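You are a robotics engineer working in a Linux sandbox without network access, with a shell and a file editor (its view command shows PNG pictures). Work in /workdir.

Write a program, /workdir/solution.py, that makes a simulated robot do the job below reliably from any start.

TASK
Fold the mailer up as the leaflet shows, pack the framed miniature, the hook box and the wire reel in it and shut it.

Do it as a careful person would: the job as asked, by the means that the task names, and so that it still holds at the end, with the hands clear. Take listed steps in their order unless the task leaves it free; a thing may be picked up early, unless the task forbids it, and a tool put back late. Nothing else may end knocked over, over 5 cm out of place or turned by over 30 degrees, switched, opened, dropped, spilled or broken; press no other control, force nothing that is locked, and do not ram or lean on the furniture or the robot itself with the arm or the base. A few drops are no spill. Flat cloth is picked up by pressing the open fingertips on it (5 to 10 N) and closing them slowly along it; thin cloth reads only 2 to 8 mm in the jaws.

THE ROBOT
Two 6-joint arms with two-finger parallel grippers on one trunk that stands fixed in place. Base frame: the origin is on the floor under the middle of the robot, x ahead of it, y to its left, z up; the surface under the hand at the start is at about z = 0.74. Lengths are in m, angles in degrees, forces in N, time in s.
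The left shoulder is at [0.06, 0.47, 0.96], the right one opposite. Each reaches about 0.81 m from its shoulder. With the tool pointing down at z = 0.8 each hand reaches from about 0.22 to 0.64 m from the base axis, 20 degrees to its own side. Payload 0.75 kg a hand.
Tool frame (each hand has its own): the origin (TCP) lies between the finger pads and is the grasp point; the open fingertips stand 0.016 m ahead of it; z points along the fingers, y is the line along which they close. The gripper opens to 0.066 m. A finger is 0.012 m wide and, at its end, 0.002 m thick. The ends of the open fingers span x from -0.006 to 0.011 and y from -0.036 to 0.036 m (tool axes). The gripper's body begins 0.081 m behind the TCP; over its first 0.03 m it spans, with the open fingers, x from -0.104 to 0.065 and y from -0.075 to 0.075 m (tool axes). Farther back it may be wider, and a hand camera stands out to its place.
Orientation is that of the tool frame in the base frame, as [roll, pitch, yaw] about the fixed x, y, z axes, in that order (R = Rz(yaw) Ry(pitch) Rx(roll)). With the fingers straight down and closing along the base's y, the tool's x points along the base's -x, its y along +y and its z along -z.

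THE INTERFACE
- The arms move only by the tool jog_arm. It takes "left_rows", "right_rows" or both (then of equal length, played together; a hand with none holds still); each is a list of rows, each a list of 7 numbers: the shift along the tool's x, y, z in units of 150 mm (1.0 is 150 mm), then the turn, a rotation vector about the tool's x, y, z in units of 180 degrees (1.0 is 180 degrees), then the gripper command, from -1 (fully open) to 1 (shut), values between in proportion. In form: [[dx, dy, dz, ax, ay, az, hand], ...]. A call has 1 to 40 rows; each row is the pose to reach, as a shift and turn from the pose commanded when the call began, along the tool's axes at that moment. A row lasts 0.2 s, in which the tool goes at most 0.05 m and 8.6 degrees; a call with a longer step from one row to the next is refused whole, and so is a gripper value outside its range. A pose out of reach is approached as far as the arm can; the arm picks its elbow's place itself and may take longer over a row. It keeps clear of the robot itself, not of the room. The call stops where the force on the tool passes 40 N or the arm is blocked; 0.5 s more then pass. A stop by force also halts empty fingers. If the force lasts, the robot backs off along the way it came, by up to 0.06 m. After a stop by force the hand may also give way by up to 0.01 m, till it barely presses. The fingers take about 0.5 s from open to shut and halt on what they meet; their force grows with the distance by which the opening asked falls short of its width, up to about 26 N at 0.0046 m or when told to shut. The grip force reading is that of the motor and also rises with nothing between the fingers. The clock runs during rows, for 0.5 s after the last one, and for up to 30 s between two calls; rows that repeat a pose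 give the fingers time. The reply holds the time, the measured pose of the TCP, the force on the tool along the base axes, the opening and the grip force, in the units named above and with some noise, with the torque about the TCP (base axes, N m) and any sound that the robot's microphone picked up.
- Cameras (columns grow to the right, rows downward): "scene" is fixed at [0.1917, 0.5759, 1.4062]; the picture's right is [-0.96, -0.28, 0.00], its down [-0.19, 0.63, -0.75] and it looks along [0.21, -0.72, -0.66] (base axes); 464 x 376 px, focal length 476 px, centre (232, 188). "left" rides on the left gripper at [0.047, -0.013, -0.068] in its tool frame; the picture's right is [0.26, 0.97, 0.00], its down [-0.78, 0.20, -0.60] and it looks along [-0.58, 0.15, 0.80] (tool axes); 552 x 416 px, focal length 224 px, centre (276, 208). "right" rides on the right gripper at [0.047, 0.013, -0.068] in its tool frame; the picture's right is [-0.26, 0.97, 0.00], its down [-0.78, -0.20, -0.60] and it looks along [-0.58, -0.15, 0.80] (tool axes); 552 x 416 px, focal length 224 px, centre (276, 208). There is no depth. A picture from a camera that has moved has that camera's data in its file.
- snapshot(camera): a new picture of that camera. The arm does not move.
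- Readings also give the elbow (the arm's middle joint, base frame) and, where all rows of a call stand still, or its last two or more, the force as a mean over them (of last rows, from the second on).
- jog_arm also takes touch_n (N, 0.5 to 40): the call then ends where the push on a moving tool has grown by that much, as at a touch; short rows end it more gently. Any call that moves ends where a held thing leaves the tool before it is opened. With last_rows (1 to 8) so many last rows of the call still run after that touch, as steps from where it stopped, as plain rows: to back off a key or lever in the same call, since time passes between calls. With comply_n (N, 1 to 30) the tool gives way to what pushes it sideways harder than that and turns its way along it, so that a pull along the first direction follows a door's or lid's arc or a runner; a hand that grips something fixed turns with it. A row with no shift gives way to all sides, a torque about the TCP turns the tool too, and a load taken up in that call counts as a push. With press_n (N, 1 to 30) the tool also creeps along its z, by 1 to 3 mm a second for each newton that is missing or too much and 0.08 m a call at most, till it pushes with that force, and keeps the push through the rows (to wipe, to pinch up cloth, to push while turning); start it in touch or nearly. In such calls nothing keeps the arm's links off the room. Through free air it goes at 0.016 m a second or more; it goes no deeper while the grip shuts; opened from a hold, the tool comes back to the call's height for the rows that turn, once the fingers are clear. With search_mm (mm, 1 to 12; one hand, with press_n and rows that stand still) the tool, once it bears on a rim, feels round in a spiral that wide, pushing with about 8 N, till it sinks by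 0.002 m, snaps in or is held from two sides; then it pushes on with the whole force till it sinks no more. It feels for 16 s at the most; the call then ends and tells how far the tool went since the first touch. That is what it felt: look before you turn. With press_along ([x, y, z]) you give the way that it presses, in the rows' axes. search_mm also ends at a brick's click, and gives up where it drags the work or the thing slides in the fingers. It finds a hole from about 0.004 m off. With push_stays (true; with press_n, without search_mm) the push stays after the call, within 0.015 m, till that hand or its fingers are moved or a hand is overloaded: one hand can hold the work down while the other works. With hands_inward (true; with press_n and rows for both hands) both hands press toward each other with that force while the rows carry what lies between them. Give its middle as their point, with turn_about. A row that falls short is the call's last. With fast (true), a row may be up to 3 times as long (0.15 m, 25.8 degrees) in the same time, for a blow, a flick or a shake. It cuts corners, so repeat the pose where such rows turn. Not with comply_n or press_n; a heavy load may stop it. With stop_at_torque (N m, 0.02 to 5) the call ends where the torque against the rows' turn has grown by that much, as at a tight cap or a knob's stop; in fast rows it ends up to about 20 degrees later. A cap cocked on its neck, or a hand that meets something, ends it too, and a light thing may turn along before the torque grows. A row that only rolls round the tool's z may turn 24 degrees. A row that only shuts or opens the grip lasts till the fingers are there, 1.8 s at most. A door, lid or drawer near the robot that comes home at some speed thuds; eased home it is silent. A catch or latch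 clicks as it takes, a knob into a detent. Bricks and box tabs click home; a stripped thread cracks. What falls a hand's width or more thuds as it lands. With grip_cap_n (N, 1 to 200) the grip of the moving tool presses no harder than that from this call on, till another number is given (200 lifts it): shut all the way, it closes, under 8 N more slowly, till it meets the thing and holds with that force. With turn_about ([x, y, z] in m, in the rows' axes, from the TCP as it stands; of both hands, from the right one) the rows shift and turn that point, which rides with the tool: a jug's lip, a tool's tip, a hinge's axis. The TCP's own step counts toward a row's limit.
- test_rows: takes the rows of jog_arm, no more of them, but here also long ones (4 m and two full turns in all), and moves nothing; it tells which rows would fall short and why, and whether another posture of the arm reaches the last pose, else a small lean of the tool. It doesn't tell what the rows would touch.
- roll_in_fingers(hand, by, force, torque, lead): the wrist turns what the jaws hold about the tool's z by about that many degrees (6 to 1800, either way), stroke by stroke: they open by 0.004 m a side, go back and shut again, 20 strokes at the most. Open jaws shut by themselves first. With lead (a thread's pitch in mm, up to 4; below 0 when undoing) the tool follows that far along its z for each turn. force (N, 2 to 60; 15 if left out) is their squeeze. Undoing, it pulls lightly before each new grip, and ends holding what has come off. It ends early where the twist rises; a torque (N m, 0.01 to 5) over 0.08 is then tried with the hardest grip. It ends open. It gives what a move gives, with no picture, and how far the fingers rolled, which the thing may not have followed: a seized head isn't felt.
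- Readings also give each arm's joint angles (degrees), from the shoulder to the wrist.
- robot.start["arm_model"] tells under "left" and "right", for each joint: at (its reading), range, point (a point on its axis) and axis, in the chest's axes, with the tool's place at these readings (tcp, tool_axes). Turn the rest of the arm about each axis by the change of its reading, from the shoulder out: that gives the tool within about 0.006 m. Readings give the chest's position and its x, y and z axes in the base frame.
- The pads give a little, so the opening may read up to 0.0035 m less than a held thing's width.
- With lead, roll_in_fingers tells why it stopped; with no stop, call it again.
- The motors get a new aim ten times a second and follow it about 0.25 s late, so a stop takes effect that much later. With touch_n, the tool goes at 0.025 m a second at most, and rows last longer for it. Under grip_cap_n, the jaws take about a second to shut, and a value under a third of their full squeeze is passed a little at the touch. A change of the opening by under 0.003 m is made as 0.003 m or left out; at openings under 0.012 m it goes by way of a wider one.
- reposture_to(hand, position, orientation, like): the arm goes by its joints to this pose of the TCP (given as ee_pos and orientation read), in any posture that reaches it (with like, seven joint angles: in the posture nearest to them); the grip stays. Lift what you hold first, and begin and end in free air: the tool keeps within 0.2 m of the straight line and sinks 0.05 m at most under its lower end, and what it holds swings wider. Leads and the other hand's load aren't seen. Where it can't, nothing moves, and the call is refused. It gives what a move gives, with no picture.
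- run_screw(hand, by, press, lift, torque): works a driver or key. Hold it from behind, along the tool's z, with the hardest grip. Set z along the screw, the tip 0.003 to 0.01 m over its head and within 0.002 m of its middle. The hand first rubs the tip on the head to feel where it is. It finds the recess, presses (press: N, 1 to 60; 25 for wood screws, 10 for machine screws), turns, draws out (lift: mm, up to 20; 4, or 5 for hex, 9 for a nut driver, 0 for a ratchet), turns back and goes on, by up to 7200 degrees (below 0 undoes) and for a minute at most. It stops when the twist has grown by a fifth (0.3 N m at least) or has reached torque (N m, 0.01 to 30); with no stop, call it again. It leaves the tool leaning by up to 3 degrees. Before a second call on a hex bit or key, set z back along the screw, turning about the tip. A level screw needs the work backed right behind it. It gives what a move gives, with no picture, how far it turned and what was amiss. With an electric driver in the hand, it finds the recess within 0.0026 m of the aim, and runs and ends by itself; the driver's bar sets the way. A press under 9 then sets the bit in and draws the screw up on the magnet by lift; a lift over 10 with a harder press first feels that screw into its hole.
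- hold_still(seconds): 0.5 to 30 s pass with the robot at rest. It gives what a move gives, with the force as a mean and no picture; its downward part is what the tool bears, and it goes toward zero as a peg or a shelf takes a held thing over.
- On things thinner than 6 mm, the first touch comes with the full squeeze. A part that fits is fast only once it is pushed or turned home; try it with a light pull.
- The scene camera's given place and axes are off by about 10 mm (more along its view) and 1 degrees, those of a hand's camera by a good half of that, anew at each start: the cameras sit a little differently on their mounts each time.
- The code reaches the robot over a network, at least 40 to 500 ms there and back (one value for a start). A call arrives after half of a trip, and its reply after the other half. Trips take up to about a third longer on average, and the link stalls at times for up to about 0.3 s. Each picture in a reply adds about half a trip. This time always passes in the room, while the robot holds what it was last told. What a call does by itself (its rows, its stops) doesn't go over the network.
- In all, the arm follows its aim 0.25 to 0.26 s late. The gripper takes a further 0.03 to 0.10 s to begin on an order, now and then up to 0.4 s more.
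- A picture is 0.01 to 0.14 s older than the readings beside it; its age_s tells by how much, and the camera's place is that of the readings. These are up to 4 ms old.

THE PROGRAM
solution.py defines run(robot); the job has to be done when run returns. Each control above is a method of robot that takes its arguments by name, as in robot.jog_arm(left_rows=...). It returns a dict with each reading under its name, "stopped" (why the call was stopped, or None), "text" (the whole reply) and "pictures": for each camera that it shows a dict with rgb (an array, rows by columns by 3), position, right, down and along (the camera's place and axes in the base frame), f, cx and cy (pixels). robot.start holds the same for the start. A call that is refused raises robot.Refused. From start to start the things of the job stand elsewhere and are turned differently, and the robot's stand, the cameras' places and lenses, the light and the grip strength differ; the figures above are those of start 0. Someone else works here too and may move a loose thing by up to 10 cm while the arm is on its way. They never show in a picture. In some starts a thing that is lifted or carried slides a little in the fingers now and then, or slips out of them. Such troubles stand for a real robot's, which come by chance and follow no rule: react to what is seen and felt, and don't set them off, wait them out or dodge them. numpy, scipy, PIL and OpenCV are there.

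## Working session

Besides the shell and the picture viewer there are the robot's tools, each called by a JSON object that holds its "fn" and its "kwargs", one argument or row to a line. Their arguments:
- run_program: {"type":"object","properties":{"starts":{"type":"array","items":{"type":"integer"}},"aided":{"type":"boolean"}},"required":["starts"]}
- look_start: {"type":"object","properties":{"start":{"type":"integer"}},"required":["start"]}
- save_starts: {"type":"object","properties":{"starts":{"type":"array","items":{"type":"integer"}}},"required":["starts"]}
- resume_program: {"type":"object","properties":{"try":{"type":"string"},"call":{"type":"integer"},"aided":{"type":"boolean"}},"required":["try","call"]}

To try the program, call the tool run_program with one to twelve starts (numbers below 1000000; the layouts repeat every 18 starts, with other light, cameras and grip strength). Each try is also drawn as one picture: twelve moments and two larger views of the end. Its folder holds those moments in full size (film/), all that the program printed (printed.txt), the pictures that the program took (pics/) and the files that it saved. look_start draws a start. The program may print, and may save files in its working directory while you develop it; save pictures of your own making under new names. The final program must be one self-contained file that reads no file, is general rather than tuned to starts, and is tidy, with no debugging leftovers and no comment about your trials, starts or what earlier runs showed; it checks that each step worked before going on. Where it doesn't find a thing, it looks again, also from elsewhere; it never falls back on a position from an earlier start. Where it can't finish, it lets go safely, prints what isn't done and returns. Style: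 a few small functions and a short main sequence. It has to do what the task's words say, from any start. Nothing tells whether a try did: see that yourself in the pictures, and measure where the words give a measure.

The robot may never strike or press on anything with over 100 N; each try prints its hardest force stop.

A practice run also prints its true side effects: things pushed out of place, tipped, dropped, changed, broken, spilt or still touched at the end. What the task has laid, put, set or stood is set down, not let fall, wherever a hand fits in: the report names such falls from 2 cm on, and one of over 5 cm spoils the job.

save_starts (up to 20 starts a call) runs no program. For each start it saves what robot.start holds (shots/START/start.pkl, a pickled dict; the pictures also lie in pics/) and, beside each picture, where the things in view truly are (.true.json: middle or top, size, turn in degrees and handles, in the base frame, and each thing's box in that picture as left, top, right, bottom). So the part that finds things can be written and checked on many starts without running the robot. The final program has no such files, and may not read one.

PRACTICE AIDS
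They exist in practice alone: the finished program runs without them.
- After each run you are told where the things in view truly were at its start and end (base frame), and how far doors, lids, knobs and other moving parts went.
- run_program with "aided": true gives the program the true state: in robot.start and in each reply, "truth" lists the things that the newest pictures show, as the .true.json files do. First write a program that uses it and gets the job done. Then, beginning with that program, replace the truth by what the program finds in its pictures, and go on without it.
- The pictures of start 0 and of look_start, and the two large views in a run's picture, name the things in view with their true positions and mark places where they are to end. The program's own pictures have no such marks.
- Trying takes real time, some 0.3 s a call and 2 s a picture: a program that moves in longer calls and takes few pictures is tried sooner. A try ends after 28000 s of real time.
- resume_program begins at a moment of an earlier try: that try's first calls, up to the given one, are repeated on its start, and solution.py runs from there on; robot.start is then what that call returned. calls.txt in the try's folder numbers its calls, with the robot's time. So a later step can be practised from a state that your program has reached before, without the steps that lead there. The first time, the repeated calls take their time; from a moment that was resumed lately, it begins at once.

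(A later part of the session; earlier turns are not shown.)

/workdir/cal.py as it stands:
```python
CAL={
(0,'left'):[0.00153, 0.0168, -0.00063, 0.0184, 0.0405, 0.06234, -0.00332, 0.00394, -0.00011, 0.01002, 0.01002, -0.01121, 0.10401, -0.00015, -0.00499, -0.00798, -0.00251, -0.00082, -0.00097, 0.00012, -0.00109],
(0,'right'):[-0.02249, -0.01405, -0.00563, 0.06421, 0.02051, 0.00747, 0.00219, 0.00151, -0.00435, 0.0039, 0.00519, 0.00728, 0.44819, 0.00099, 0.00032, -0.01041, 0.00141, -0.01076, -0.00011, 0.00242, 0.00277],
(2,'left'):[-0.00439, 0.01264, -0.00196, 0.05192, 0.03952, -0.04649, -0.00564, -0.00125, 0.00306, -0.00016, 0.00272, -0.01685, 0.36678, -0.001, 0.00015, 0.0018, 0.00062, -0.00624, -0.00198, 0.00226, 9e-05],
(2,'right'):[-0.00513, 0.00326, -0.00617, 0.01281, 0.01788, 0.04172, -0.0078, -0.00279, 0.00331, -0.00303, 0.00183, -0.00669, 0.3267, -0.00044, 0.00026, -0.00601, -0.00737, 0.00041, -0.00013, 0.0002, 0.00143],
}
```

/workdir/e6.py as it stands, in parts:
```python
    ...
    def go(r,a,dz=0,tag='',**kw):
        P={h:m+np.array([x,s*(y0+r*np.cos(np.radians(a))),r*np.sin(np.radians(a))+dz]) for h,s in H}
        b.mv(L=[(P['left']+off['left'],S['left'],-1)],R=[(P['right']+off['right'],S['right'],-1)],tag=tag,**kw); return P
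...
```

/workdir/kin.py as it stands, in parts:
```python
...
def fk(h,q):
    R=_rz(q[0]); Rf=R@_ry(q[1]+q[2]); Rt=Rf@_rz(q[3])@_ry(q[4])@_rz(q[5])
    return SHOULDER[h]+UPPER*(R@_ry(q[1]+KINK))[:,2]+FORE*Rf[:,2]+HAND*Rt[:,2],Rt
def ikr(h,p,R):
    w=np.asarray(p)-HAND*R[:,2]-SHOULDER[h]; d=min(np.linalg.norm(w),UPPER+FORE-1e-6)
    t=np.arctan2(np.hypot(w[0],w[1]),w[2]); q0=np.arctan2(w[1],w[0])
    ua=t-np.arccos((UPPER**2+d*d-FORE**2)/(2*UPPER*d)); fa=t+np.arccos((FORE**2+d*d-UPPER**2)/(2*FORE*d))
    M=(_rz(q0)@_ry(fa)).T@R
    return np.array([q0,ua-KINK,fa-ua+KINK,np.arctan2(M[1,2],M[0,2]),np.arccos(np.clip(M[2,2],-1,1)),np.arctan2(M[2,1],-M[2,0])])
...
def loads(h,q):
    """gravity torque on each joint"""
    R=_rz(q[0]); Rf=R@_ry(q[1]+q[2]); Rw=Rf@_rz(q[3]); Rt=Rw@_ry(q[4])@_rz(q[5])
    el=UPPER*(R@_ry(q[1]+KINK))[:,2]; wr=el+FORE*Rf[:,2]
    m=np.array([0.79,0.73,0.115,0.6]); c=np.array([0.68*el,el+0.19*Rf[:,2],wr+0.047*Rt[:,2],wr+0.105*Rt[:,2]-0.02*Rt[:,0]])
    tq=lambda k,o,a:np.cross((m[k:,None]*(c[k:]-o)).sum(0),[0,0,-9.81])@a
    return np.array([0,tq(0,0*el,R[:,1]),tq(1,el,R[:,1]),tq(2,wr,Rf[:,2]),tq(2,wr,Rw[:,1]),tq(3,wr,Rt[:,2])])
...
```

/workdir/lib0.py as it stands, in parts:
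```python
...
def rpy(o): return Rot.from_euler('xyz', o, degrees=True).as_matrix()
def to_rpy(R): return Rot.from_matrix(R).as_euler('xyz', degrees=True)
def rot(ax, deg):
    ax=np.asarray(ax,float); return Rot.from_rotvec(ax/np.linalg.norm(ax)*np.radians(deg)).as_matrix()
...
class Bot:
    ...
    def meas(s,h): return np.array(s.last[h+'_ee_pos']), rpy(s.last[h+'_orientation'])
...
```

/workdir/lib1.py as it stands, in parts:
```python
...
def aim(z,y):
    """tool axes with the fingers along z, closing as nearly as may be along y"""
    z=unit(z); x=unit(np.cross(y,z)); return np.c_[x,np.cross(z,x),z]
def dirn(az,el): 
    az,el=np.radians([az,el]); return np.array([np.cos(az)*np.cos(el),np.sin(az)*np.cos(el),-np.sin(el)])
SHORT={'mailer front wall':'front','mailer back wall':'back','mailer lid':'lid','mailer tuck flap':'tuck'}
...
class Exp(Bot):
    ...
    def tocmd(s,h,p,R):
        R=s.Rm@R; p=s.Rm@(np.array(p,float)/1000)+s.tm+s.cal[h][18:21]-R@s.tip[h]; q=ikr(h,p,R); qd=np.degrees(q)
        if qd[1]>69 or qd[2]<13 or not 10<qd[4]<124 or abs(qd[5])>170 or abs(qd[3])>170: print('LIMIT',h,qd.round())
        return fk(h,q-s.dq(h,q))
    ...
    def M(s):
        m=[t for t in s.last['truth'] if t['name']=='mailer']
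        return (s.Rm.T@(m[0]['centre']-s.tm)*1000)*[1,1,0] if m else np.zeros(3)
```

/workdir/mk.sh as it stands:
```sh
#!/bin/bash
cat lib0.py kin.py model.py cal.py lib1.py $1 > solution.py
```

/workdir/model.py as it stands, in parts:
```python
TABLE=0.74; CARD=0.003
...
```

```bash
cd /workdir && cat e3.py && cat > an1.py <<'E'
exec(open('lib0.py').read()); exec(open('kin.py').read())
import sys
for run in ('004_start0','004_start2'):
    L=pickle.load(open(f'runs/{run}/log.pkl','rb'))
    print(type(L),len(L), type(L[0]), len(L[0]))
    try:
        print([type(x) for x in L[0]]); print(list(L[0][1].keys()))
    except Exception as e: print(e)
E
python3 an1.py
```

```text
def run(robot):
    b=Bot(robot); log=[]
    T={t['name']:t for t in robot.start['truth']}
    c=np.array(T['mailer']['centre'])
    def snap(h):
        r=robot.snapshot(camera=h)
        log.append((h,r['pictures'][h],{k:v for k,v in b.last.items() if k!='pictures'},b.cmd[h]))
    rng=np.random.default_rng(1)
    for h,s,o in (('left',1,'right'),('right',-1,'left')):
        b.rep(o,[0.32,-s*0.42,1.02],DOWN)
        n=0
        while n<16:
            yaw=rng.uniform(-100,100)-s*30; 
            tilt=rng.uniform(0,45); az=rng.uniform(-110,110)
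            e=c-SHOULDER[h]; e[2]=0; e/=np.linalg.norm(e)
            R=rot(np.cross(rot(Z,az)@e,Z),tilt)@rot(Z,yaw)@DOWN
            d=rng.uniform(0.16,0.30)
            look=R@np.array([-0.30,0.05*s,0.95]); 
            if look[2]>-0.55: continue
            cam=c+[0.03,0.03*s,0]+rng.normal(0,0.02,3)*[1,1,0]-look*d
            p=cam-R@np.array([0.047,-0.013*s,-0.068])
            q=ik(h,p,R)
            if q is None or q[1]>64 or q[2]<14 or abs(q[3])>120 or not 20<q[4]<115 or abs(q[5])>150 or p[2]<0.81 or p[0]<0.25 or (p-0.12*R[:,2])[0]<0.27: continue
            n+=1
            r=b.go(**{h:[(p,R)]*2})
            if 'reach' in r['text'] or r['stopped']:
                print('fail',q); b.rep(h,p,R)
            snap(h)
    pickle.dump((log,T,robot.start['arm_model']),open('log.pkl','wb'))
<class 'tuple'> 3 <class 'list'> 32
[<class 'tuple'>, <class 'tuple'>, <class 'tuple'>, <class 'tuple'>, <class 'tuple'>, <class 'tuple'>, <class 'tuple'>, <class 'tuple'>, <class 'tuple'>, <class 'tuple'>, <class 'tuple'>, <class 'tuple'>, <class 'tuple'>, <class 'tuple'>, <class 'tuple'>, <class 'tuple'>, <class 'tuple'>, <class 'tuple'>, <class 'tuple'>, <class 'tuple'>, <class 'tuple'>, <class 'tuple'>, <class 'tuple'>, <class 'tuple'>, <class 'tuple'>, <class 'tuple'>, <class 'tuple'>, <class 'tuple'>, <class 'tuple'>, <class 'tuple'>, <class 'tuple'>, <class 'tuple'>]
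'tuple' object has no attribute 'keys'
<class 'tuple'> 3 <class 'list'> 32
[<class 'tuple'>, <class 'tuple'>, <class 'tuple'>, <class 'tuple'>, <class 'tuple'>, <class 'tuple'>, <class 'tuple'>, <class 'tuple'>, <class 'tuple'>, <class 'tuple'>, <class 'tuple'>, <class 'tuple'>, <class 'tuple'>, <class 'tuple'>, <class 'tuple'>, <class 'tuple'>, <class 'tuple'>, <class 'tuple'>, <class 'tuple'>, <class 'tuple'>, <class 'tuple'>, <class 'tuple'>, <class 'tuple'>, <class 'tuple'>, <class 'tuple'>, <class 'tuple'>, <class 'tuple'>, <class 'tuple'>, <class 'tuple'>, <class 'tuple'>, <class 'tuple'>, <class 'tuple'>]
'tuple' object has no attribute 'keys'
```

```bash
cd /workdir && cat > e7.py <<'E'
def run(robot):
    b=Exp(robot,2,(0.348,-0.009,4.0)); out=[]
    rng=np.random.default_rng(0)
    for k in range(6):
        Q={}
        for h,s in (('left',1),('right',-1)):
            while True:
                p=np.array([rng.uniform(-80,160),s*rng.uniform(110,230),rng.uniform(90,130)]); R=aim(dirn(-s*rng.uniform(50,100),rng.uniform(35,85)),Y)
                pp,RR=b.tocmd(h,p,R); q=ikr(h,pp,RR); qd=np.degrees(q)
                if qd[1]<62 and qd[2]>22 and 25<qd[4]<115: break
            Q[h]=q
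        b.go(**{h:[fk(h,Q[h])] for h in Q})
        d={h:np.zeros(6) for h in Q}
        for i in range(22):
            for h in Q:
                d[h]=np.clip(d[h]+np.radians(rng.uniform(-1,1,6)*rng.choice([0.6,2.5])),-.045,.045)
            r=b.go(**{h:[fk(h,Q[h]+d[h])] for h in Q},step=0.01)
            if i==21: r=b.last=robot.hold_still(seconds=5)
            for h in Q: out.append((h,k,i,Q[h]+d[h],ikr(h,*b.meas(h)),r[h+'_ft_force'],r[h+'_ft_torque'],r[h+'_joint angles'] if h+'_joint angles' in r else None))
    pickle.dump(out,open('log.pkl','wb'))
E
./mk.sh e7.py
```

```text
(no output)
```

{"fn": "run_program", "kwargs": {
  "starts": [2],
  "aided": true
}}

```text
start 2: the program ran to its end; ended at 223 s after 144 calls; force stops 0; side effects: none; picture: runs/013_start2/film.png
truly, at the start (base frame, m): mailer middle [0.348, -0.009, 0.741], turned -86.0 degrees; framed miniature middle [0.528, 0.241, 0.748], turned 60.0 degrees; mailer inside top [0.352, -0.008, 0.743], turned -86.0 degrees; hook box middle [0.414, -0.351, 0.748], turned -44.0 degrees; wire reel middle [0.52, -0.318, 0.748], turned -110.0 degrees; mailer right inner wall middle [0.363, -0.212, 0.741], turned to 0.0 degrees (shut 90.0, open 0.0); mailer right wall top middle [0.36, -0.178, 0.741], turned to 0.0 degrees (shut 90.0, open 0.0); mailer right outer wall middle [0.358, -0.143, 0.741], turned to -0.0 degrees (shut 90.0, open 0.0); mailer right back ear middle [0.441, -0.126, 0.741], turned to 0.0 degrees (shut 90.0, open 0.0); mailer right front ear middle [0.273, -0.138, 0.741], turned to -0.0 degrees (shut 90.0, open 0.0); mailer left outer wall middle [0.339, 0.126, 0.741], turned to -0.0 degrees (shut 90.0, open 0.0); mailer left back ear middle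 [0.423, 0.121, 0.741], turned to 0.0 degrees (shut 90.0, open 0.0); mailer right lid wing middle [0.525, -0.112, 0.741], turned to 0.0 degrees (shut 90.0, open 0.0); mailer left wall top middle [0.336, 0.161, 0.741], turned to 0.0 degrees (shut 90.0, open 0.0); mailer back wall middle [0.434, -0.003, 0.741], turned to -0.0 degrees (shut 90.0, open 0.0); mailer left front ear middle [0.255, 0.109, 0.741], turned to -0.0 degrees (shut 90.0, open 0.0)
truly, at the end (base frame, m): mailer middle [0.348, -0.009, 0.741], turned -86.0 degrees; framed miniature middle [0.528, 0.241, 0.748], turned 60.0 degrees; mailer inside top [0.352, -0.008, 0.743], turned -86.0 degrees; wire reel middle [0.52, -0.318, 0.748], turned -110.0 degrees; mailer left back ear middle [0.423, 0.121, 0.741], turned to 0.0 degrees (shut 90.0, open 0.0); mailer left lid wing middle [0.509, 0.118, 0.741], turned to 0.0 degrees (shut 90.0, open 0.0); mailer left inner wall middle [0.334, 0.195, 0.741], turned to 0.0 degrees (shut 90.0, open 0.0); mailer left wall top middle [0.336, 0.161, 0.741], turned to 0.0 degrees (shut 90.0, open 0.0); mailer left outer wall middle [0.339, 0.126, 0.741], turned to -0.0 degrees (shut 90.0, open 0.0); mailer right back ear middle [0.441, -0.126, 0.741], turned to 0.0 degrees (shut 90.0, open 0.0); mailer right lid wing middle [0.525, -0.112, 0.741], turned to 0.0 degrees (shut 90.0, open 0.0); mailer right inner wall middle [0.363, -0.212, 0.741], turned to 0.0 degrees (shut 90.0, open 0.0); mailer right wall top middle [0.36, -0.178, 0.741], turned to 0.0 degrees (shut 90.0, open 0.0); mailer right outer wall middle [0.358, -0.143, 0.741], turned to -0.0 degrees (shut 90.0, open 0.0); mailer back wall middle [0.434, -0.003, 0.741], turned to -0.0 degrees (shut 90.0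, open 0.0); mailer lid middle [0.517, 0.003, 0.741], turned to -0.0 degrees (shut 90.0, open 0.0)
truly, parts that move: mailer right inner wall turns from 90 (shut) to 0 (open) degrees: 0 at the start, 0 to 0 on the way, 0 at the end; mailer right wall top turns from 90 (shut) to 0 (open) degrees: 0 at the start, 0 to 0 on the way, 0 at the end; mailer right outer wall turns from 90 (shut) to 0 (open) degrees: -0 at the start, -0 to -0 on the way, -0 at the end; mailer right back ear turns from 90 (shut) to 0 (open) degrees: 0 at the start, 0 to 0 on the way, 0 at the end; mailer right front ear turns from 90 (shut) to 0 (open) degrees: -0 at the start, -0 to -0 on the way, -0 at the end; mailer left outer wall turns from 90 (shut) to 0 (open) degrees: -0 at the start, -0 to -0 on the way, -0 at the end; mailer left back ear turns from 90 (shut) to 0 (open) degrees: 0 at the start, 0 to 0 on the way, 0 at the end; mailer right lid wing turns from 90 (shut) to 0 (open) degrees: 0 at the start, 0 to 0 on the way, 0 at the end
```

```bash
cd /workdir && cat > plot.py <<'E'
import numpy as np, cv2
def plots(panels,fn,w=330,h=230,cols=3):
    rows=(len(panels)+cols-1)//cols; im=np.full((rows*h,cols*w,3),255,np.uint8)
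    C=[(200,0,0),(0,0,220),(0,150,0),(0,140,220),(160,0,160),(0,0,0),(160,160,0)]
    for k,(title,series) in enumerate(panels):
        ox,oy=k%cols*w,k//cols*h
        A=np.vstack([np.c_[s[0],s[1]] for s in series]); lo,hi=A.min(0),A.max(0); hi=np.maximum(hi,lo+1e-9)
        f=lambda x,y:(int(ox+10+(x-lo[0])/(hi[0]-lo[0])*(w-20)),int(oy+h-10-(y-lo[1])/(hi[1]-lo[1])*(h-35)))
        if lo[1]<0<hi[1]: cv2.line(im,f(lo[0],0),f(hi[0],0),(200,200,200))
        if lo[0]<0<hi[0]: cv2.line(im,f(0,lo[1]),f(0,hi[1]),(200,200,200))
        for i,s in enumerate(series):
            P=[f(x,y) for x,y in zip(s[0],s[1])]
            for p in P: cv2.circle(im,p,2,C[i%7],-1)
            if len(s)>2:
                for a,b in zip(P,P[1:]): cv2.line(im,a,b,C[i%7])
        cv2.putText(im,f'{title} x{lo[0]:.3g}..{hi[0]:.3g} y{lo[1]:.3g}..{hi[1]:.3g}',(ox+3,oy+14),0,0.4,(0,0,0)); cv2.rectangle(im,(ox,oy),(ox+w,oy+h),(0,0,0))
    cv2.imwrite(fn,im)
E
cat > an1.py <<'E'
exec(open('lib0.py').read()); exec(open('kin.py').read())
from plot import plots
D=pickle.load(open('runs/013_start2/log.pkl','rb')); P=[]
for h in ('left','right'):
  for j in range(6):
    S=[]
    for k in range(6):
        d=[o for o in D if o[0]==h and o[1]==k]; c=np.degrees([o[3][j] for o in d]); m=np.degrees([o[4][j] for o in d])
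        S.append((c[1:]-m[:-1],np.diff(m)))
    P.append((f'{h} {j}',S))
plots(P,'v/a.png')
E
python3 an1.py
```

```text
(no output)
```

View /workdir/v/a.png

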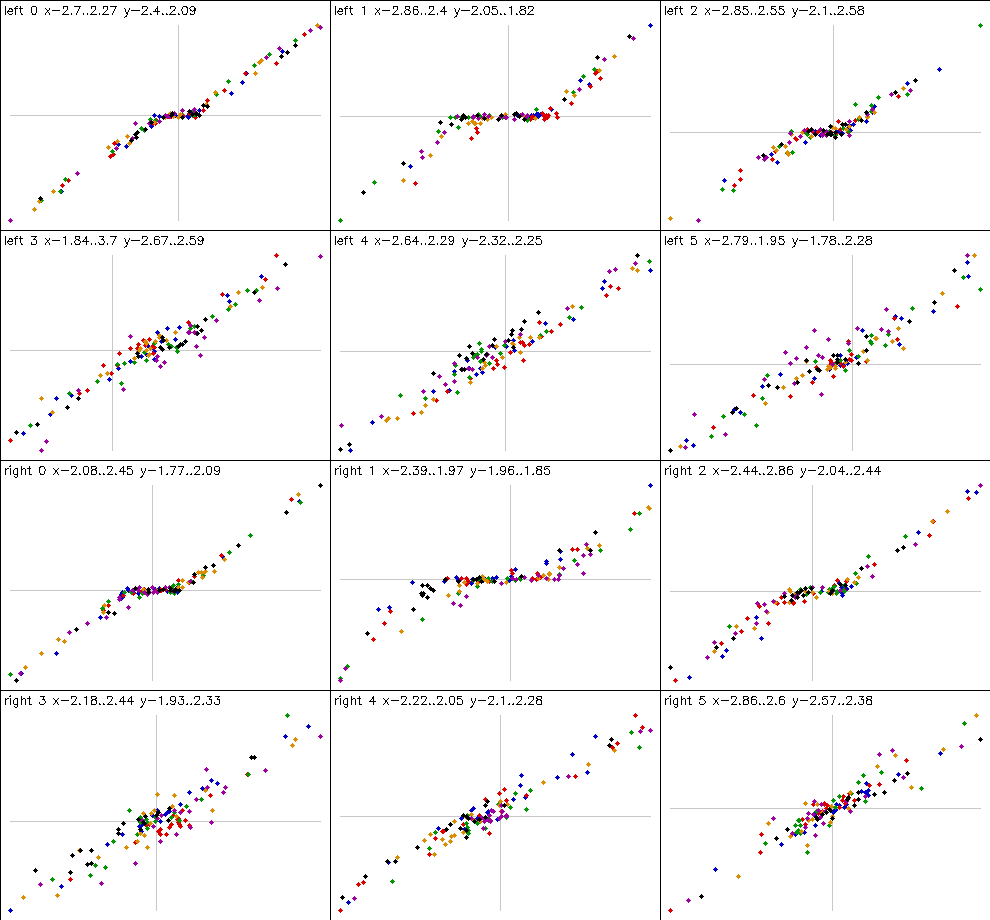

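```bash
cd /workdir && cat > an1.py <<'E'
exec(open('lib0.py').read()); exec(open('kin.py').read())
from plot import plots
from scipy.optimize import least_squares
D=pickle.load(open('runs/013_start2/log.pkl','rb')); P=[]
for h in ('left','right'):
  d=[o for o in D if o[0]==h]; C=np.degrees([o[3] for o in d]); M=np.degrees([o[4] for o in d]); I=np.array([o[2] for o in d]); T=np.array([loads(h,o[3]) for o in d])
  k=np.where((I>0)&(I<21))[0]; pred=np.zeros((len(k),6))
  for j in range(6):
    def f(x): 
        c=C[k,j]+x[0]+x[2]*(T[k,j]-T[:,j].mean()); return np.clip(M[k-1,j],c-x[1],c+x[1])-M[k,j]
    s=least_squares(f,[0,.3,0]); print(h,j,s.x,'rms',np.sqrt(np.mean(s.fun**2)).round(3),'load',T[:,j].mean().round(2),T[:,j].std().round(2)); pred[:,j]=s.fun
    P.append((f'{h} {j}',[(np.arange(len(C)),M[:,j]-C[:,j],1)]))
  E=np.array([fk(h,np.radians(M[i]+p))[0]-fk(h,np.radians(M[i]))[0] for i,p in zip(k,pred)])*1000
  E0=np.array([fk(h,np.radians(C[i]))[0]-fk(h,np.radians(M[i]))[0] for i in k])*1000
  print('pos rms model',E.std(0),'raw',E0.mean(0),E0.std(0))
  k=np.where(I==21)[0]; print((M-C)[k])
plots(P,'v/a.png')
E
python3 an1.py
```

```text
left 0 [0.0376 0.2223 0.    ] rms 0.074 load 0.0 0.0
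left 1 [0.0602 0.6356 0.1643] rms 0.083 load 6.15 0.86
left 2 [0.1878 0.3523 0.0257] rms 0.106 load 3.13 0.24
left 3 [-0.705   0.1503 -0.7038] rms 0.254 load 0.06 0.1
left 4 [ 0.0916  0.1469 -0.2163] rms 0.216 load 0.21 0.14
left 5 [ 0.4476  0.3085 -2.2968] rms 0.242 load -0.04 0.02
pos rms model [0.8034 0.4502 0.7096] raw [1.402  0.6556 0.9409] [1.9591 1.8049 4.327 ]
[[-0.0415 -0.4459 -0.0679 -0.455  -0.0859  0.3531]
 [ 0.0872 -0.4302  0.1856 -0.5829 -0.5143  0.1566]
 [ 0.2682 -0.6215  0.2999 -0.9309 -0.2023  0.1954]
 [ 0.2277  0.3404  0.275  -0.3986  0.2659  0.1583]
 [ 0.2368  0.0206 -0.0084 -1.2704  0.219   1.0378]
 [ 0.1697  0.1148 -0.0081 -0.5027  0.3845  0.2686]]
right 0 [-0.0348  0.3322  0.    ] rms 0.069 load 0.0 0.0
right 1 [0.1589 0.6142 0.1784] rms 0.103 load 5.99 1.24
right 2 [-0.0787  0.397  -0.1215] rms 0.125 load 2.99 0.37
right 3 [-0.0257  0.1736 -0.0891] rms 0.255 load -0.13 0.11
right 4 [0.2469 0.1109 0.0799] rms 0.19 load 0.09 0.16
right 5 [-0.0247  0.1724  0.1923] rms 0.271 load 0.05 0.03
pos rms model [0.6626 0.536  0.7847] raw [0.2459 0.2392 1.1616] [2.4727 2.2228 4.3752]
[[ 0.3977  0.2421 -0.3901  0.0047  0.2706  0.0415]
 [-0.2316  0.756   0.3544 -0.1444  0.018   0.1276]
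 [-0.2177 -0.5221 -0.1559 -0.0362  0.1449 -0.1572]
 [ 0.153  -0.3974  0.1493 -0.1123  0.1683  0.2482]
 [-0.1174 -0.3105  0.1568  0.2239  0.1007 -0.2269]
 [-0.3638  0.8171  0.3626  0.3153  0.1991 -0.0102]]
```

View /workdir/v/a.png

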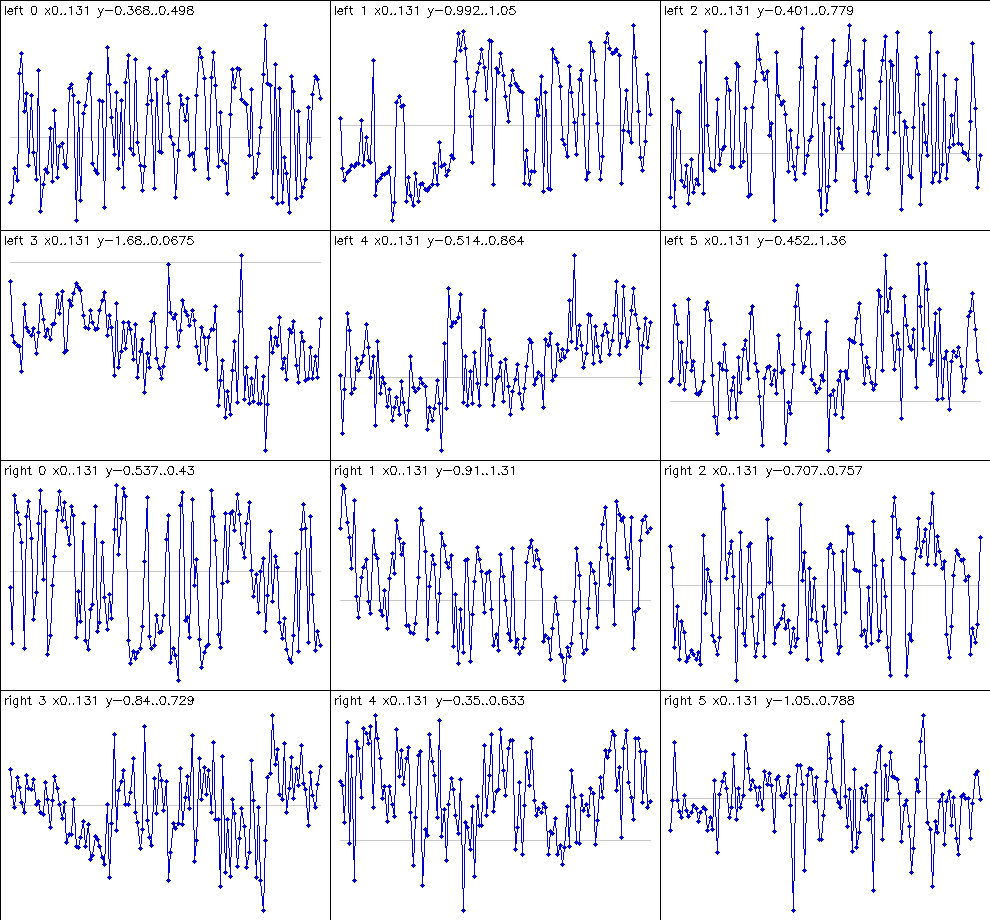

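```bash
cd /workdir && cat > lib2.py <<'E'
HANDS=('left','right'); SIDE={'left':1,'right':-1}
class Arm:
    def __init__(s,h,reading,cal):
        s.h,s.cal,s.grip=h,np.array(cal),float(np.clip(1-2*reading[h+'_width']/0.066,-1,1))
        s.band=np.radians([0.28,0.63,0.38,0.15,0.13,0.2]); s.bias=np.zeros(6); s.read(reading); s.sync()
    def read(s,r):
        s.seen=np.array(r[s.h+'_ee_pos']),rpy(r[s.h+'_orientation']); s.q=ikr(s.h,*s.seen); s.force=np.array(r[s.h+'_ft_force']); s.width=r[s.h+'_width']
    def sync(s): s.cmd=s.seen; s.aim=s.q; s.way=np.zeros(6)
    def dq(s,q):
        d=s.cal[:6].copy(); d[1:]+=s.cal[13:18]*loads(s.h,q)[1:]; return d
    def pose(s,q):
        p,R=fk(s.h,q+s.dq(q)); return p-s.cal[18:21],R
    def joints(s,p,R):
        q=ikr(s.h,p+s.cal[18:21],R); return q-s.dq(q)
class Exp2:
    def __init__(s,robot,start,M):
        s.r=robot; s.last=robot.start; s.A={h:Arm(h,s.last,CAL[start,h]) for h in HANDS}
        s.Rm,s.tm=rot(Z,M[2]),np.array([M[0],M[1],TABLE]); s.tip={h:np.array([0.003,0,0.016]) for h in HANDS}; s.log=[]
        for h in HANDS:
            a=s.A[h]; robot.reposture_to(hand=h,position=a.seen[0].tolist(),orientation=to_rpy(a.seen[1]).tolist())
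    def take(s,r):
        s.last=r
        for a in s.A.values(): a.read(r)
        return r
    def local(s,h,q):
        p,R=s.A[h].pose(q); return s.Rm.T@(p+R@s.tip[h]-s.tm)*1000,s.Rm.T@R
    def at(s,h): return s.local(h,s.A[h].q)[0]
    def joints(s,h,p,R):
        R=s.Rm@R; return s.A[h].joints(s.Rm@np.array(p,float)/1000+s.tm-R@s.tip[h],R)
    def mv(s,L=None,R=None,tag='',step=25,turn=6,learn=False,**kw):
        W={h:w for h,w in zip(HANDS,(L,R)) if w}; n=max(map(len,W.values())); rows={h:[] for h in W}
        cur={h:(*s.local(h,s.A[h].aim),s.A[h].grip) for h in W}
        for k in range(n):
            seg={}
            for h in W:
                w=W[h][min(k,len(W[h])-1)]; p,Rr,g=cur[h]; p1=np.array(w[0],float); R1=Rr if len(w)<2 or w[1] is None else w[1]; g=w[2] if len(w)>2 else g
                seg[h]=(p,p1-p,Rr,Rot.from_matrix(Rr.T@R1).as_rotvec(),g); cur[h]=(p1,R1,g)
            m=max(1,*[int(np.ceil(max((np.linalg.norm(v[1])+np.linalg.norm(v[3])*40)/step,np.degrees(np.linalg.norm(v[3]))/turn)-1e-3)) for v in seg.values()])
            for h,(p,d,Rr,rv,g) in seg.items():
                rows[h]+=[(s.joints(h,p+d*i/m,Rr@Rot.from_rotvec(rv*i/m).as_matrix()),g) for i in range(1,m+1)]
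        for h in W:
            Q=np.degrees([q for q,g in rows[h]]); bad=(Q[:,1]>69)|(Q[:,2]<13)|(Q[:,4]<8)|(Q[:,4]>124)|(abs(Q[:,5])>170)|(abs(Q[:,3])>170)
            if bad.any(): print('LIMIT',h,Q[bad][-1].round())
        for k in range(0,len(rows[h]),40):
            args={}
            for h in W:
                a=s.A[h]; p0,R0=a.cmd; args[h+'_rows']=[]; q0=a.q
                for q,g in rows[h][k:k+40]:
                    a.way=np.clip(a.way+(q-a.aim)/np.radians(0.04),-1,1); a.aim,a.grip=q,g
                    a.cmd=p,Rr=fk(h,q+a.way*a.band-a.bias)
                    args[h+'_rows'].append([*map(float,R0.T@(p-p0)/0.15),*map(float,Rot.from_matrix(R0.T@Rr).as_rotvec()/np.pi),float(g)])
            r=s.take(s.r.jog_arm(**args,**kw))
            if 'reach' in r['text']: print([l for l in r['text'].split('\n') if 'reach' in l])
            if r['stopped']:
                print('STOP',r['stopped'])
                for h in W: s.A[h].sync()
                break
        for h in W: s.log.append((h,s.A[h].aim,s.A[h].way.copy(),s.A[h].q,s.A[h].band.copy(),s.A[h].bias.copy(),learn))
        if tag: s.say(tag,list(W))
        return r
    def mv1(s,h,way,**kw): return s.mv(**{h[0].upper():way},**kw)
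    def say(s,tag,hands=HANDS):
        r=s.last
        print(tag,*[f"{h[0].upper()}{s.at(h).round(1).tolist()} e{(s.at(h)-s.local(h,s.A[h].aim)[0]).round().astype(int).tolist()} F{(s.Rm.T@s.A[h].force).round().astype(int).tolist()} w{s.A[h].width*1000:.0f}".replace(', ',',') for h in hands],s.angles(r),*[l for l in r['text'].split('\n') if 'sound' in l or 'hear' in l or 'click' in l])
    def angles(s,r):
        T={t['name']:t for t in r.get('truth',[])}; o=' '.join(f"{SHORT[n]}={T[n]['now']:.0f}" for n in SHORT if n in T and abs(T[n]['now'])>0.6)
        if 'mailer' in T:
            m=T['mailer']; o+=f" M{(s.Rm.T@(m['centre']-s.tm)*1000).round().astype(int).tolist()} {m['yaw']+90-to_rpy(s.Rm)[2]:.0f} t{m['tilt']}".replace(', ',',')
        return o
    def snap(s,*cams):
        for c in cams: r=s.r.snapshot(camera=c)
        s.last=dict(s.last,truth=r.get('truth',[])); print('   snap',s.angles(r)); return r
    def wait(s,t): return s.take(s.r.hold_still(seconds=t))
    def M(s):
        m=[t for t in s.last['truth'] if t['name']=='mailer']
        return (s.Rm.T@(m[0]['centre']-s.tm)*1000)*[1,1,0] if m else np.zeros(3)
E
cat > mk.sh <<'E'
#!/bin/bash
cat lib0.py kin.py model.py cal.py lib1.py lib2.py $1 > solution.py
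E
cat > e6.py <<'E'
def run(robot):
    b=Exp2(robot,2,(0.348,-0.009,4.0))
    b.tip['left']=np.array([0.003,0.033,0.016]); b.tip['right']=np.array([0.003,-0.033,0.016])
    b.snap('scene')
    H=(('left',1),('right',-1))
    x,y0,L,pre=80,100,48,14
    S={h:aim(dirn(-90*s,78),Y) for h,s in H}
    m=b.M()
    def go(y,z,tag='',**kw):
        P={h:m+np.array([x,s*y,z]) for h,s in H}
        b.mv(L=[(P['left'],S['left'],-1)],R=[(P['right'],S['right'],-1)],tag=tag,**kw); return P
    def arc(r,a,tag=''): go(y0+r*np.cos(np.radians(a)),r*np.sin(np.radians(a)),tag,step=8)
    go(158,70,'above'); go(153,7,'near')
    go(153,-1,'down',step=4)
    go(148-pre,-1,'push',step=4)
    for z in (2,5,10,20): go(148-pre,z,f'z{z}',step=3)
    for h in S: S[h]=aim(dirn(-90*SIDE[h],45),Y)
    arc(34,60,'60'); arc(34,90,'90')
    for a in (120,150,170):
        arc(34,60); arc(34,20); arc(38,8,'rel')
        b.wait(5); b.snap('scene')
        for aa in (40,70,100,a-10,a): arc(34,aa)
        b.say(f'at {a}')
    b.snap('scene')
    arc(78,120); arc(78,60); b.snap('scene');b.wait(20); b.snap('scene')
E
./mk.sh e6.py
```

```text
(no output)
```

{"fn": "run_program", "kwargs": {
  "starts": [2],
  "aided": true
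}}

```text
start 2: the program ran to its end; ended at 105 s after 49 calls; force stops 1, the hardest at 40 N; side effects: none; picture: runs/014_start2/film.png
truly, at the start (base frame, m): mailer middle [0.348, -0.009, 0.741], turned -86.0 degrees; framed miniature middle [0.528, 0.241, 0.748], turned 60.0 degrees; mailer inside top [0.352, -0.008, 0.743], turned -86.0 degrees; hook box middle [0.414, -0.351, 0.748], turned -44.0 degrees; wire reel middle [0.52, -0.318, 0.748], turned -110.0 degrees; mailer right inner wall middle [0.363, -0.212, 0.741], turned to 0.0 degrees (shut 90.0, open 0.0); mailer right wall top middle [0.36, -0.178, 0.741], turned to 0.0 degrees (shut 90.0, open 0.0); mailer right outer wall middle [0.358, -0.143, 0.741], turned to -0.0 degrees (shut 90.0, open 0.0); mailer right back ear middle [0.441, -0.126, 0.741], turned to 0.0 degrees (shut 90.0, open 0.0); mailer right front ear middle [0.273, -0.138, 0.741], turned to -0.0 degrees (shut 90.0, open 0.0); mailer left outer wall middle [0.339, 0.126, 0.741], turned to -0.0 degrees (shut 90.0, open 0.0); mailer left back ear middle [0.423, 0.121, 0.741], turned to 0.0 degrees (shut 90.0, open 0.0); mailer right lid wing middle [0.525, -0.112, 0.741], turned to 0.0 degrees (shut 90.0, open 0.0); mailer left wall top middle [0.336, 0.161, 0.741], turned to 0.0 degrees (shut 90.0, open 0.0); mailer back wall middle [0.434, -0.003, 0.741], turned to -0.0 degrees (shut 90.0, open 0.0); mailer left front ear middle [0.255, 0.109, 0.741], turned to -0.0 degrees (shut 90.0, open 0.0)
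truly, at the end (base frame, m): mailer middle [0.347, 0.036, 0.742], turned -85.0 degrees; framed miniature middle [0.529, 0.246, 0.748], turned 62.0 degrees; mailer inside top [0.351, 0.037, 0.743], turned -85.0 degrees; wire reel middle [0.52, -0.318, 0.748], turned -110.0 degrees; mailer right back ear middle [0.44, -0.066, 0.763], turned to 65.4 degrees (shut 90.0, open 0.0); mailer left back ear middle [0.421, 0.166, 0.745], turned to 8.6 degrees (shut 90.0, open 0.0); mailer right wall top middle [0.361, -0.133, 0.742], turned to 0.1 degrees (shut 90.0, open 0.0); mailer back wall middle [0.433, 0.043, 0.742], turned to -0.1 degrees (shut 90.0, open 0.0); mailer right inner wall middle [0.364, -0.167, 0.742], turned to 0.1 degrees (shut 90.0, open 0.0); mailer right outer wall middle [0.358, -0.098, 0.742], turned to 0.0 degrees (shut 90.0, open 0.0); mailer left lid wing middle [0.507, 0.165, 0.742], turned to 0.4 degrees (shut 90.0, open 0.0); mailer left outer wall middle [0.336, 0.171, 0.742], turned to 0.6 degrees (shut 90.0, open 0.0); mailer right lid wing middle [0.526, -0.065, 0.742], turned to 0.2 degrees (shut 90.0, open 0.0); mailer left wall top middle [0.333, 0.205, 0.742], turned to 0.2 degrees (shut 90.0, open 0.0); mailer lid middle [0.516, 0.05, 0.741], turned to 0.0 degrees (shut 90.0, open 0.0); mailer left inner wall middle [0.331, 0.24, 0.743], turned to 0.1 degrees (shut 90.0, open 0.0)
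truly, parts that move: mailer right inner wall turns from 90 (shut) to 0 (open) degrees: 0 at the start, 0 to 0.1 on the way, 0.1 at the end; mailer right wall top turns from 90 (shut) to 0 (open) degrees: 0 at the start, 0 to 0.1 on the way, 0.1 at the end; mailer right outer wall turns from 90 (shut) to 0 (open) degrees: -0 at the start, -0 to 0.1 on the way, 0 at the end; mailer right back ear turns from 90 (shut) to 0 (open) degrees: 0 at the start, -0.1 to 99.6 on the way, 65.4 at the end; mailer right front ear turns from 90 (shut) to 0 (open) degrees: -0 at the start, -0 to -0 on the way, 0 at the end; mailer left outer wall turns from 90 (shut) to 0 (open) degrees: -0 at the start, -0 to 0.6 on the way, 0.6 at the end; mailer left back ear turns from 90 (shut) to 0 (open) degrees: 0 at the start, -0.1 to 42.7 on the way, 8.6 at the end; mailer right lid wing turns from 90 (shut) to 0 (open) degrees: 0 at the start, 0 to 0.2 on the way, 0.2 at the end
   snap  M[0,0,1] 0 t0
above L[76.5,164.0,59.2] e[-3,6,-11] F[0,-1,2] w66 R[74.3,-162.0,58.1] e[-6,-4,-12] F[-5,-4,1] w66  M[0,0,1] 0 t0
near L[73.4,159.1,-0.9] e[-7,6,-8] F[-6,7,8] w66 R[73.6,-159.5,0.2] e[-6,-7,-7] F[-7,-8,11] w66  M[0,0,1] 0 t0
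down L[73.9,158.8,-1.4] e[-6,6,0] F[-11,14,24] w66 R[74.0,-159.6,-0.2] e[-6,-7,1] F[-11,-10,22] w66  M[0,0,1] 0 t0
STOP stopped in row 5 (right hand): the force on the tool passed its limit at 40 N (the readings are from after the stop); the commanded pose is now the measured one
push L[75.5,156.4,-0.5] e[0,0,0] F[3,-2,3] w66 R[74.7,-158.4,0.5] e[0,0,0] F[3,2,4] w66  M[0,0,1] 0 t0
z2 L[79.8,148.1,-0.6] e[0,14,-3] F[-8,14,9] w66 R[84.0,-152.7,0.1] e[4,-19,-2] F[-11,-15,10] w66  M[4,-4,2] 1 t0
z5 L[80.9,148.4,-0.3] e[1,14,-5] F[-1,7,-2] w66 R[85.6,-152.7,0.2] e[6,-19,-5] F[1,-7,-1] w66  M[6,-4,2] 1 t0
z10 L[82.6,148.6,1.0] e[3,15,-9] F[2,5,-3] w66 R[86.4,-151.9,2.7] e[6,-18,-7] F[2,-6,-3] w66 bearL=1 bearR=3 M[7,-3,1] 1 t0
z20 L[83.4,147.5,12.2] e[3,13,-8] F[1,4,-3] w66 R[86.3,-150.6,13.4] e[6,-17,-7] F[4,-4,-4] w66 bearL=14 bearR=15 M[7,-3,1] 0 t0
60 L[94.4,141.8,23.3] e[14,25,-6] F[-1,15,8] w66 R[98.0,-144.9,29.1] e[18,-28,0] F[0,-13,10] w66 bearL=28 bearR=35 M[18,-5,2] 1 t0
90 L[106.1,132.3,33.8] e[26,32,0] F[-8,24,18] w66 R[109.3,-137.0,40.4] e[29,-37,6] F[-7,-19,20] w66 bearL=43 bearR=53 M[29,-8,2] 1 t0
rel L[78.0,137.3,4.9] e[-2,0,0] F[1,-1,2] w66 R[79.2,-136.5,4.2] e[-1,1,-1] F[0,1,1] w66 bearL=2 bearR=65 M[8,-11,2] 1 t0
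   snap bearR=65 M[8,-11,2] 1 t0
at 120 L[78.3,84.3,26.8] e[-2,1,-3] F[-3,3,2] w66 R[79.1,-85.2,27.5] e[-1,-2,-2] F[-4,-3,2] w66 bearL=9 bearR=72 M[7,23,1] 2 t0
rel L[78.1,137.4,4.9] e[-2,0,0] F[1,-1,3] w66 R[78.8,-136.7,4.2] e[-1,1,-1] F[1,0,2] w66 bearL=8 bearR=65 M[7,24,2] 2 t0
   snap bearL=4 bearR=65 M[7,24,2] 2 t0
at 150 L[79.1,72.7,15.6] e[-1,2,-1] F[-2,3,1] w66 R[78.8,-72.9,14.6] e[-1,-2,-2] F[-4,-4,3] w66 bearL=9 bearR=67 M[6,32,1] 2 t0
rel L[78.4,138.5,3.9] e[-2,1,-1] F[1,-1,1] w66 R[79.4,-137.2,4.4] e[-1,0,-1] F[1,0,1] w66 bearL=9 bearR=65 M[6,32,1] 2 t0
   snap bearL=9 bearR=65 M[6,32,2] 2 t0
at 170 L[78.9,68.4,4.4] e[-1,2,-1] F[-3,4,4] w66 R[79.4,-68.6,4.3] e[-1,-2,-2] F[-4,-3,2] w66 bearL=9 bearR=65 M[6,33,1] 2 t0
   snap bearL=9 bearR=65 M[6,33,2] 2 t0
   snap bearL=9 bearR=65 M[2,45,2] 1 t0
   snap bearL=9 bearR=65 M[2,45,2] 1 t0
```

```bash
cd /workdir && head -c 1500 runs/014_start2/calls.txt; cat > an2.py <<'E'
import pickle
d=pickle.load(open('shots/2/start.pkl','rb')); print(d['text'][:1500]); print(d.keys())
E
python3 an2.py
```

```text
1 0.9 s reposture_to
2 2.1 s reposture_to
3 2.5 s snapshot
4 5.5 s jog_arm
5 7.0 s jog_arm
6 8.5 s jog_arm
7 10.3 s jog_arm
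8 13.3 s jog_arm
9 14.6 s jog_arm
10 15.9 s jog_arm
11 17.5 s jog_arm
12 19.9 s jog_arm
13 21.3 s jog_arm
14 22.8 s jog_arm
15 24.4 s jog_arm
16 25.6 s jog_arm
17 31.5 s hold_still
18 31.9 s snapshot
19 33.6 s jog_arm
20 35.2 s jog_arm
21 36.6 s jog_arm
22 37.7 s jog_arm
23 38.9 s jog_arm
24 40.8 s jog_arm
25 42.3 s jog_arm
26 43.7 s jog_arm
27 49.5 s hold_still
28 50.0 s snapshot
29 51.6 s jog_arm
30 53.1 s jog_arm
31 54.7 s jog_arm
32 56.2 s jog_arm
33 57.3 s jog_arm
34 59.6 s jog_arm
35 61.2 s jog_arm
36 62.5 s jog_arm
37 68.4 s hold_still
38 68.8 s snapshot
39 70.7 s jog_arm
40 72.2 s jog_arm
41 73.6 s jog_arm
42 75.7 s jog_arm
43 76.9 s jog_arm
44 77.3 s snapshot
45 80.0 s jog_arm
46 83.1 s jog_arm
47 83.5 s snapshot
48 104.6 s hold_still
49 105.0 s snapshot
clock: 0.0
left_ee_pos: [0.3487, 0.0548, 1.0296]
left_orientation: [178.9, -0.8, 179.6]
left_ft_force: [-0.3, -0.3, 0.2]
left_ft_torque: [0.04, 0.0, 0.0]
left_width: 0.066
left_grasp_force: 0.0
left_joint angles: [55.2, 33.4, 0.0, 46.6, 0.1, 101.3, 54.8]
left_elbow: [0.1831, 0.2929, 1.1781]
right_ee_pos: [0.3841, -0.23, 0.9818]
right_orientation: [-179.3, -0.9, -179.9]
right_ft_force: [-0.3, -0.7, 0.1]
right_ft_torque: [-0.03, -0.02, 0.02]
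right_width: 0.066
right_grasp_force: 0.1
right_joint angles: [36.5, 10.6, 0.0, 91.4, 0.0, 79.2, 36.4]
right_elbow: [0.1519, -0.4021, 1.244]
chest position: [-0.0001, 0.0001, 0.96]
chest axes: [[1.0, 0.0, 0.0], [0.0, 1.0, 0.0], [0.0, 0.0, 1.0]]
dict_keys(['stopped', 'text', 'clock', 'left_ee_pos', 'left_orientation', 'left_ft_force', 'left_ft_torque', 'left_width', 'left_grasp_force', 'left_joint angles', 'left_elbow', 'right_ee_pos', 'right_orientation', 'right_ft_force', 'right_ft_torque', 'right_width', 'right_grasp_force', 'right_joint angles', 'right_elbow', 'chest position', 'chest axes', 'pictures', 'arm_model'])
```

```bash
cd /workdir && cat > e7.py <<'E'
def run(robot):
    b=Exp2(robot,2,(0.348,-0.009,0.0))
    rng=np.random.default_rng(0); out=[]
    for k in range(30):
        W={}
        for h,s in (('left',1),('right',-1)):
            while True:
                p=np.array([rng.uniform(-60,160),s*rng.uniform(110,330),rng.uniform(100,170)]); R=aim(dirn(-s*rng.uniform(30,110),rng.uniform(35,88)),Y)
                qd=np.degrees(b.joints(h,p,R))
                if qd[1]<62 and qd[2]>22 and 25<qd[4]<115: break
            W[h]=[(p,R)]
        b.mv(W['left'],W['right'])
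        for i in range(2):
            for h in W: W[h]=[(W[h][0][0]+rng.normal(0,8,3),W[h][0][1])]
            b.mv(W['left'],W['right'],step=5)
    pickle.dump(b.log,open('log.pkl','wb'))
E
./mk.sh e7.py
```

```text
(no output)
```

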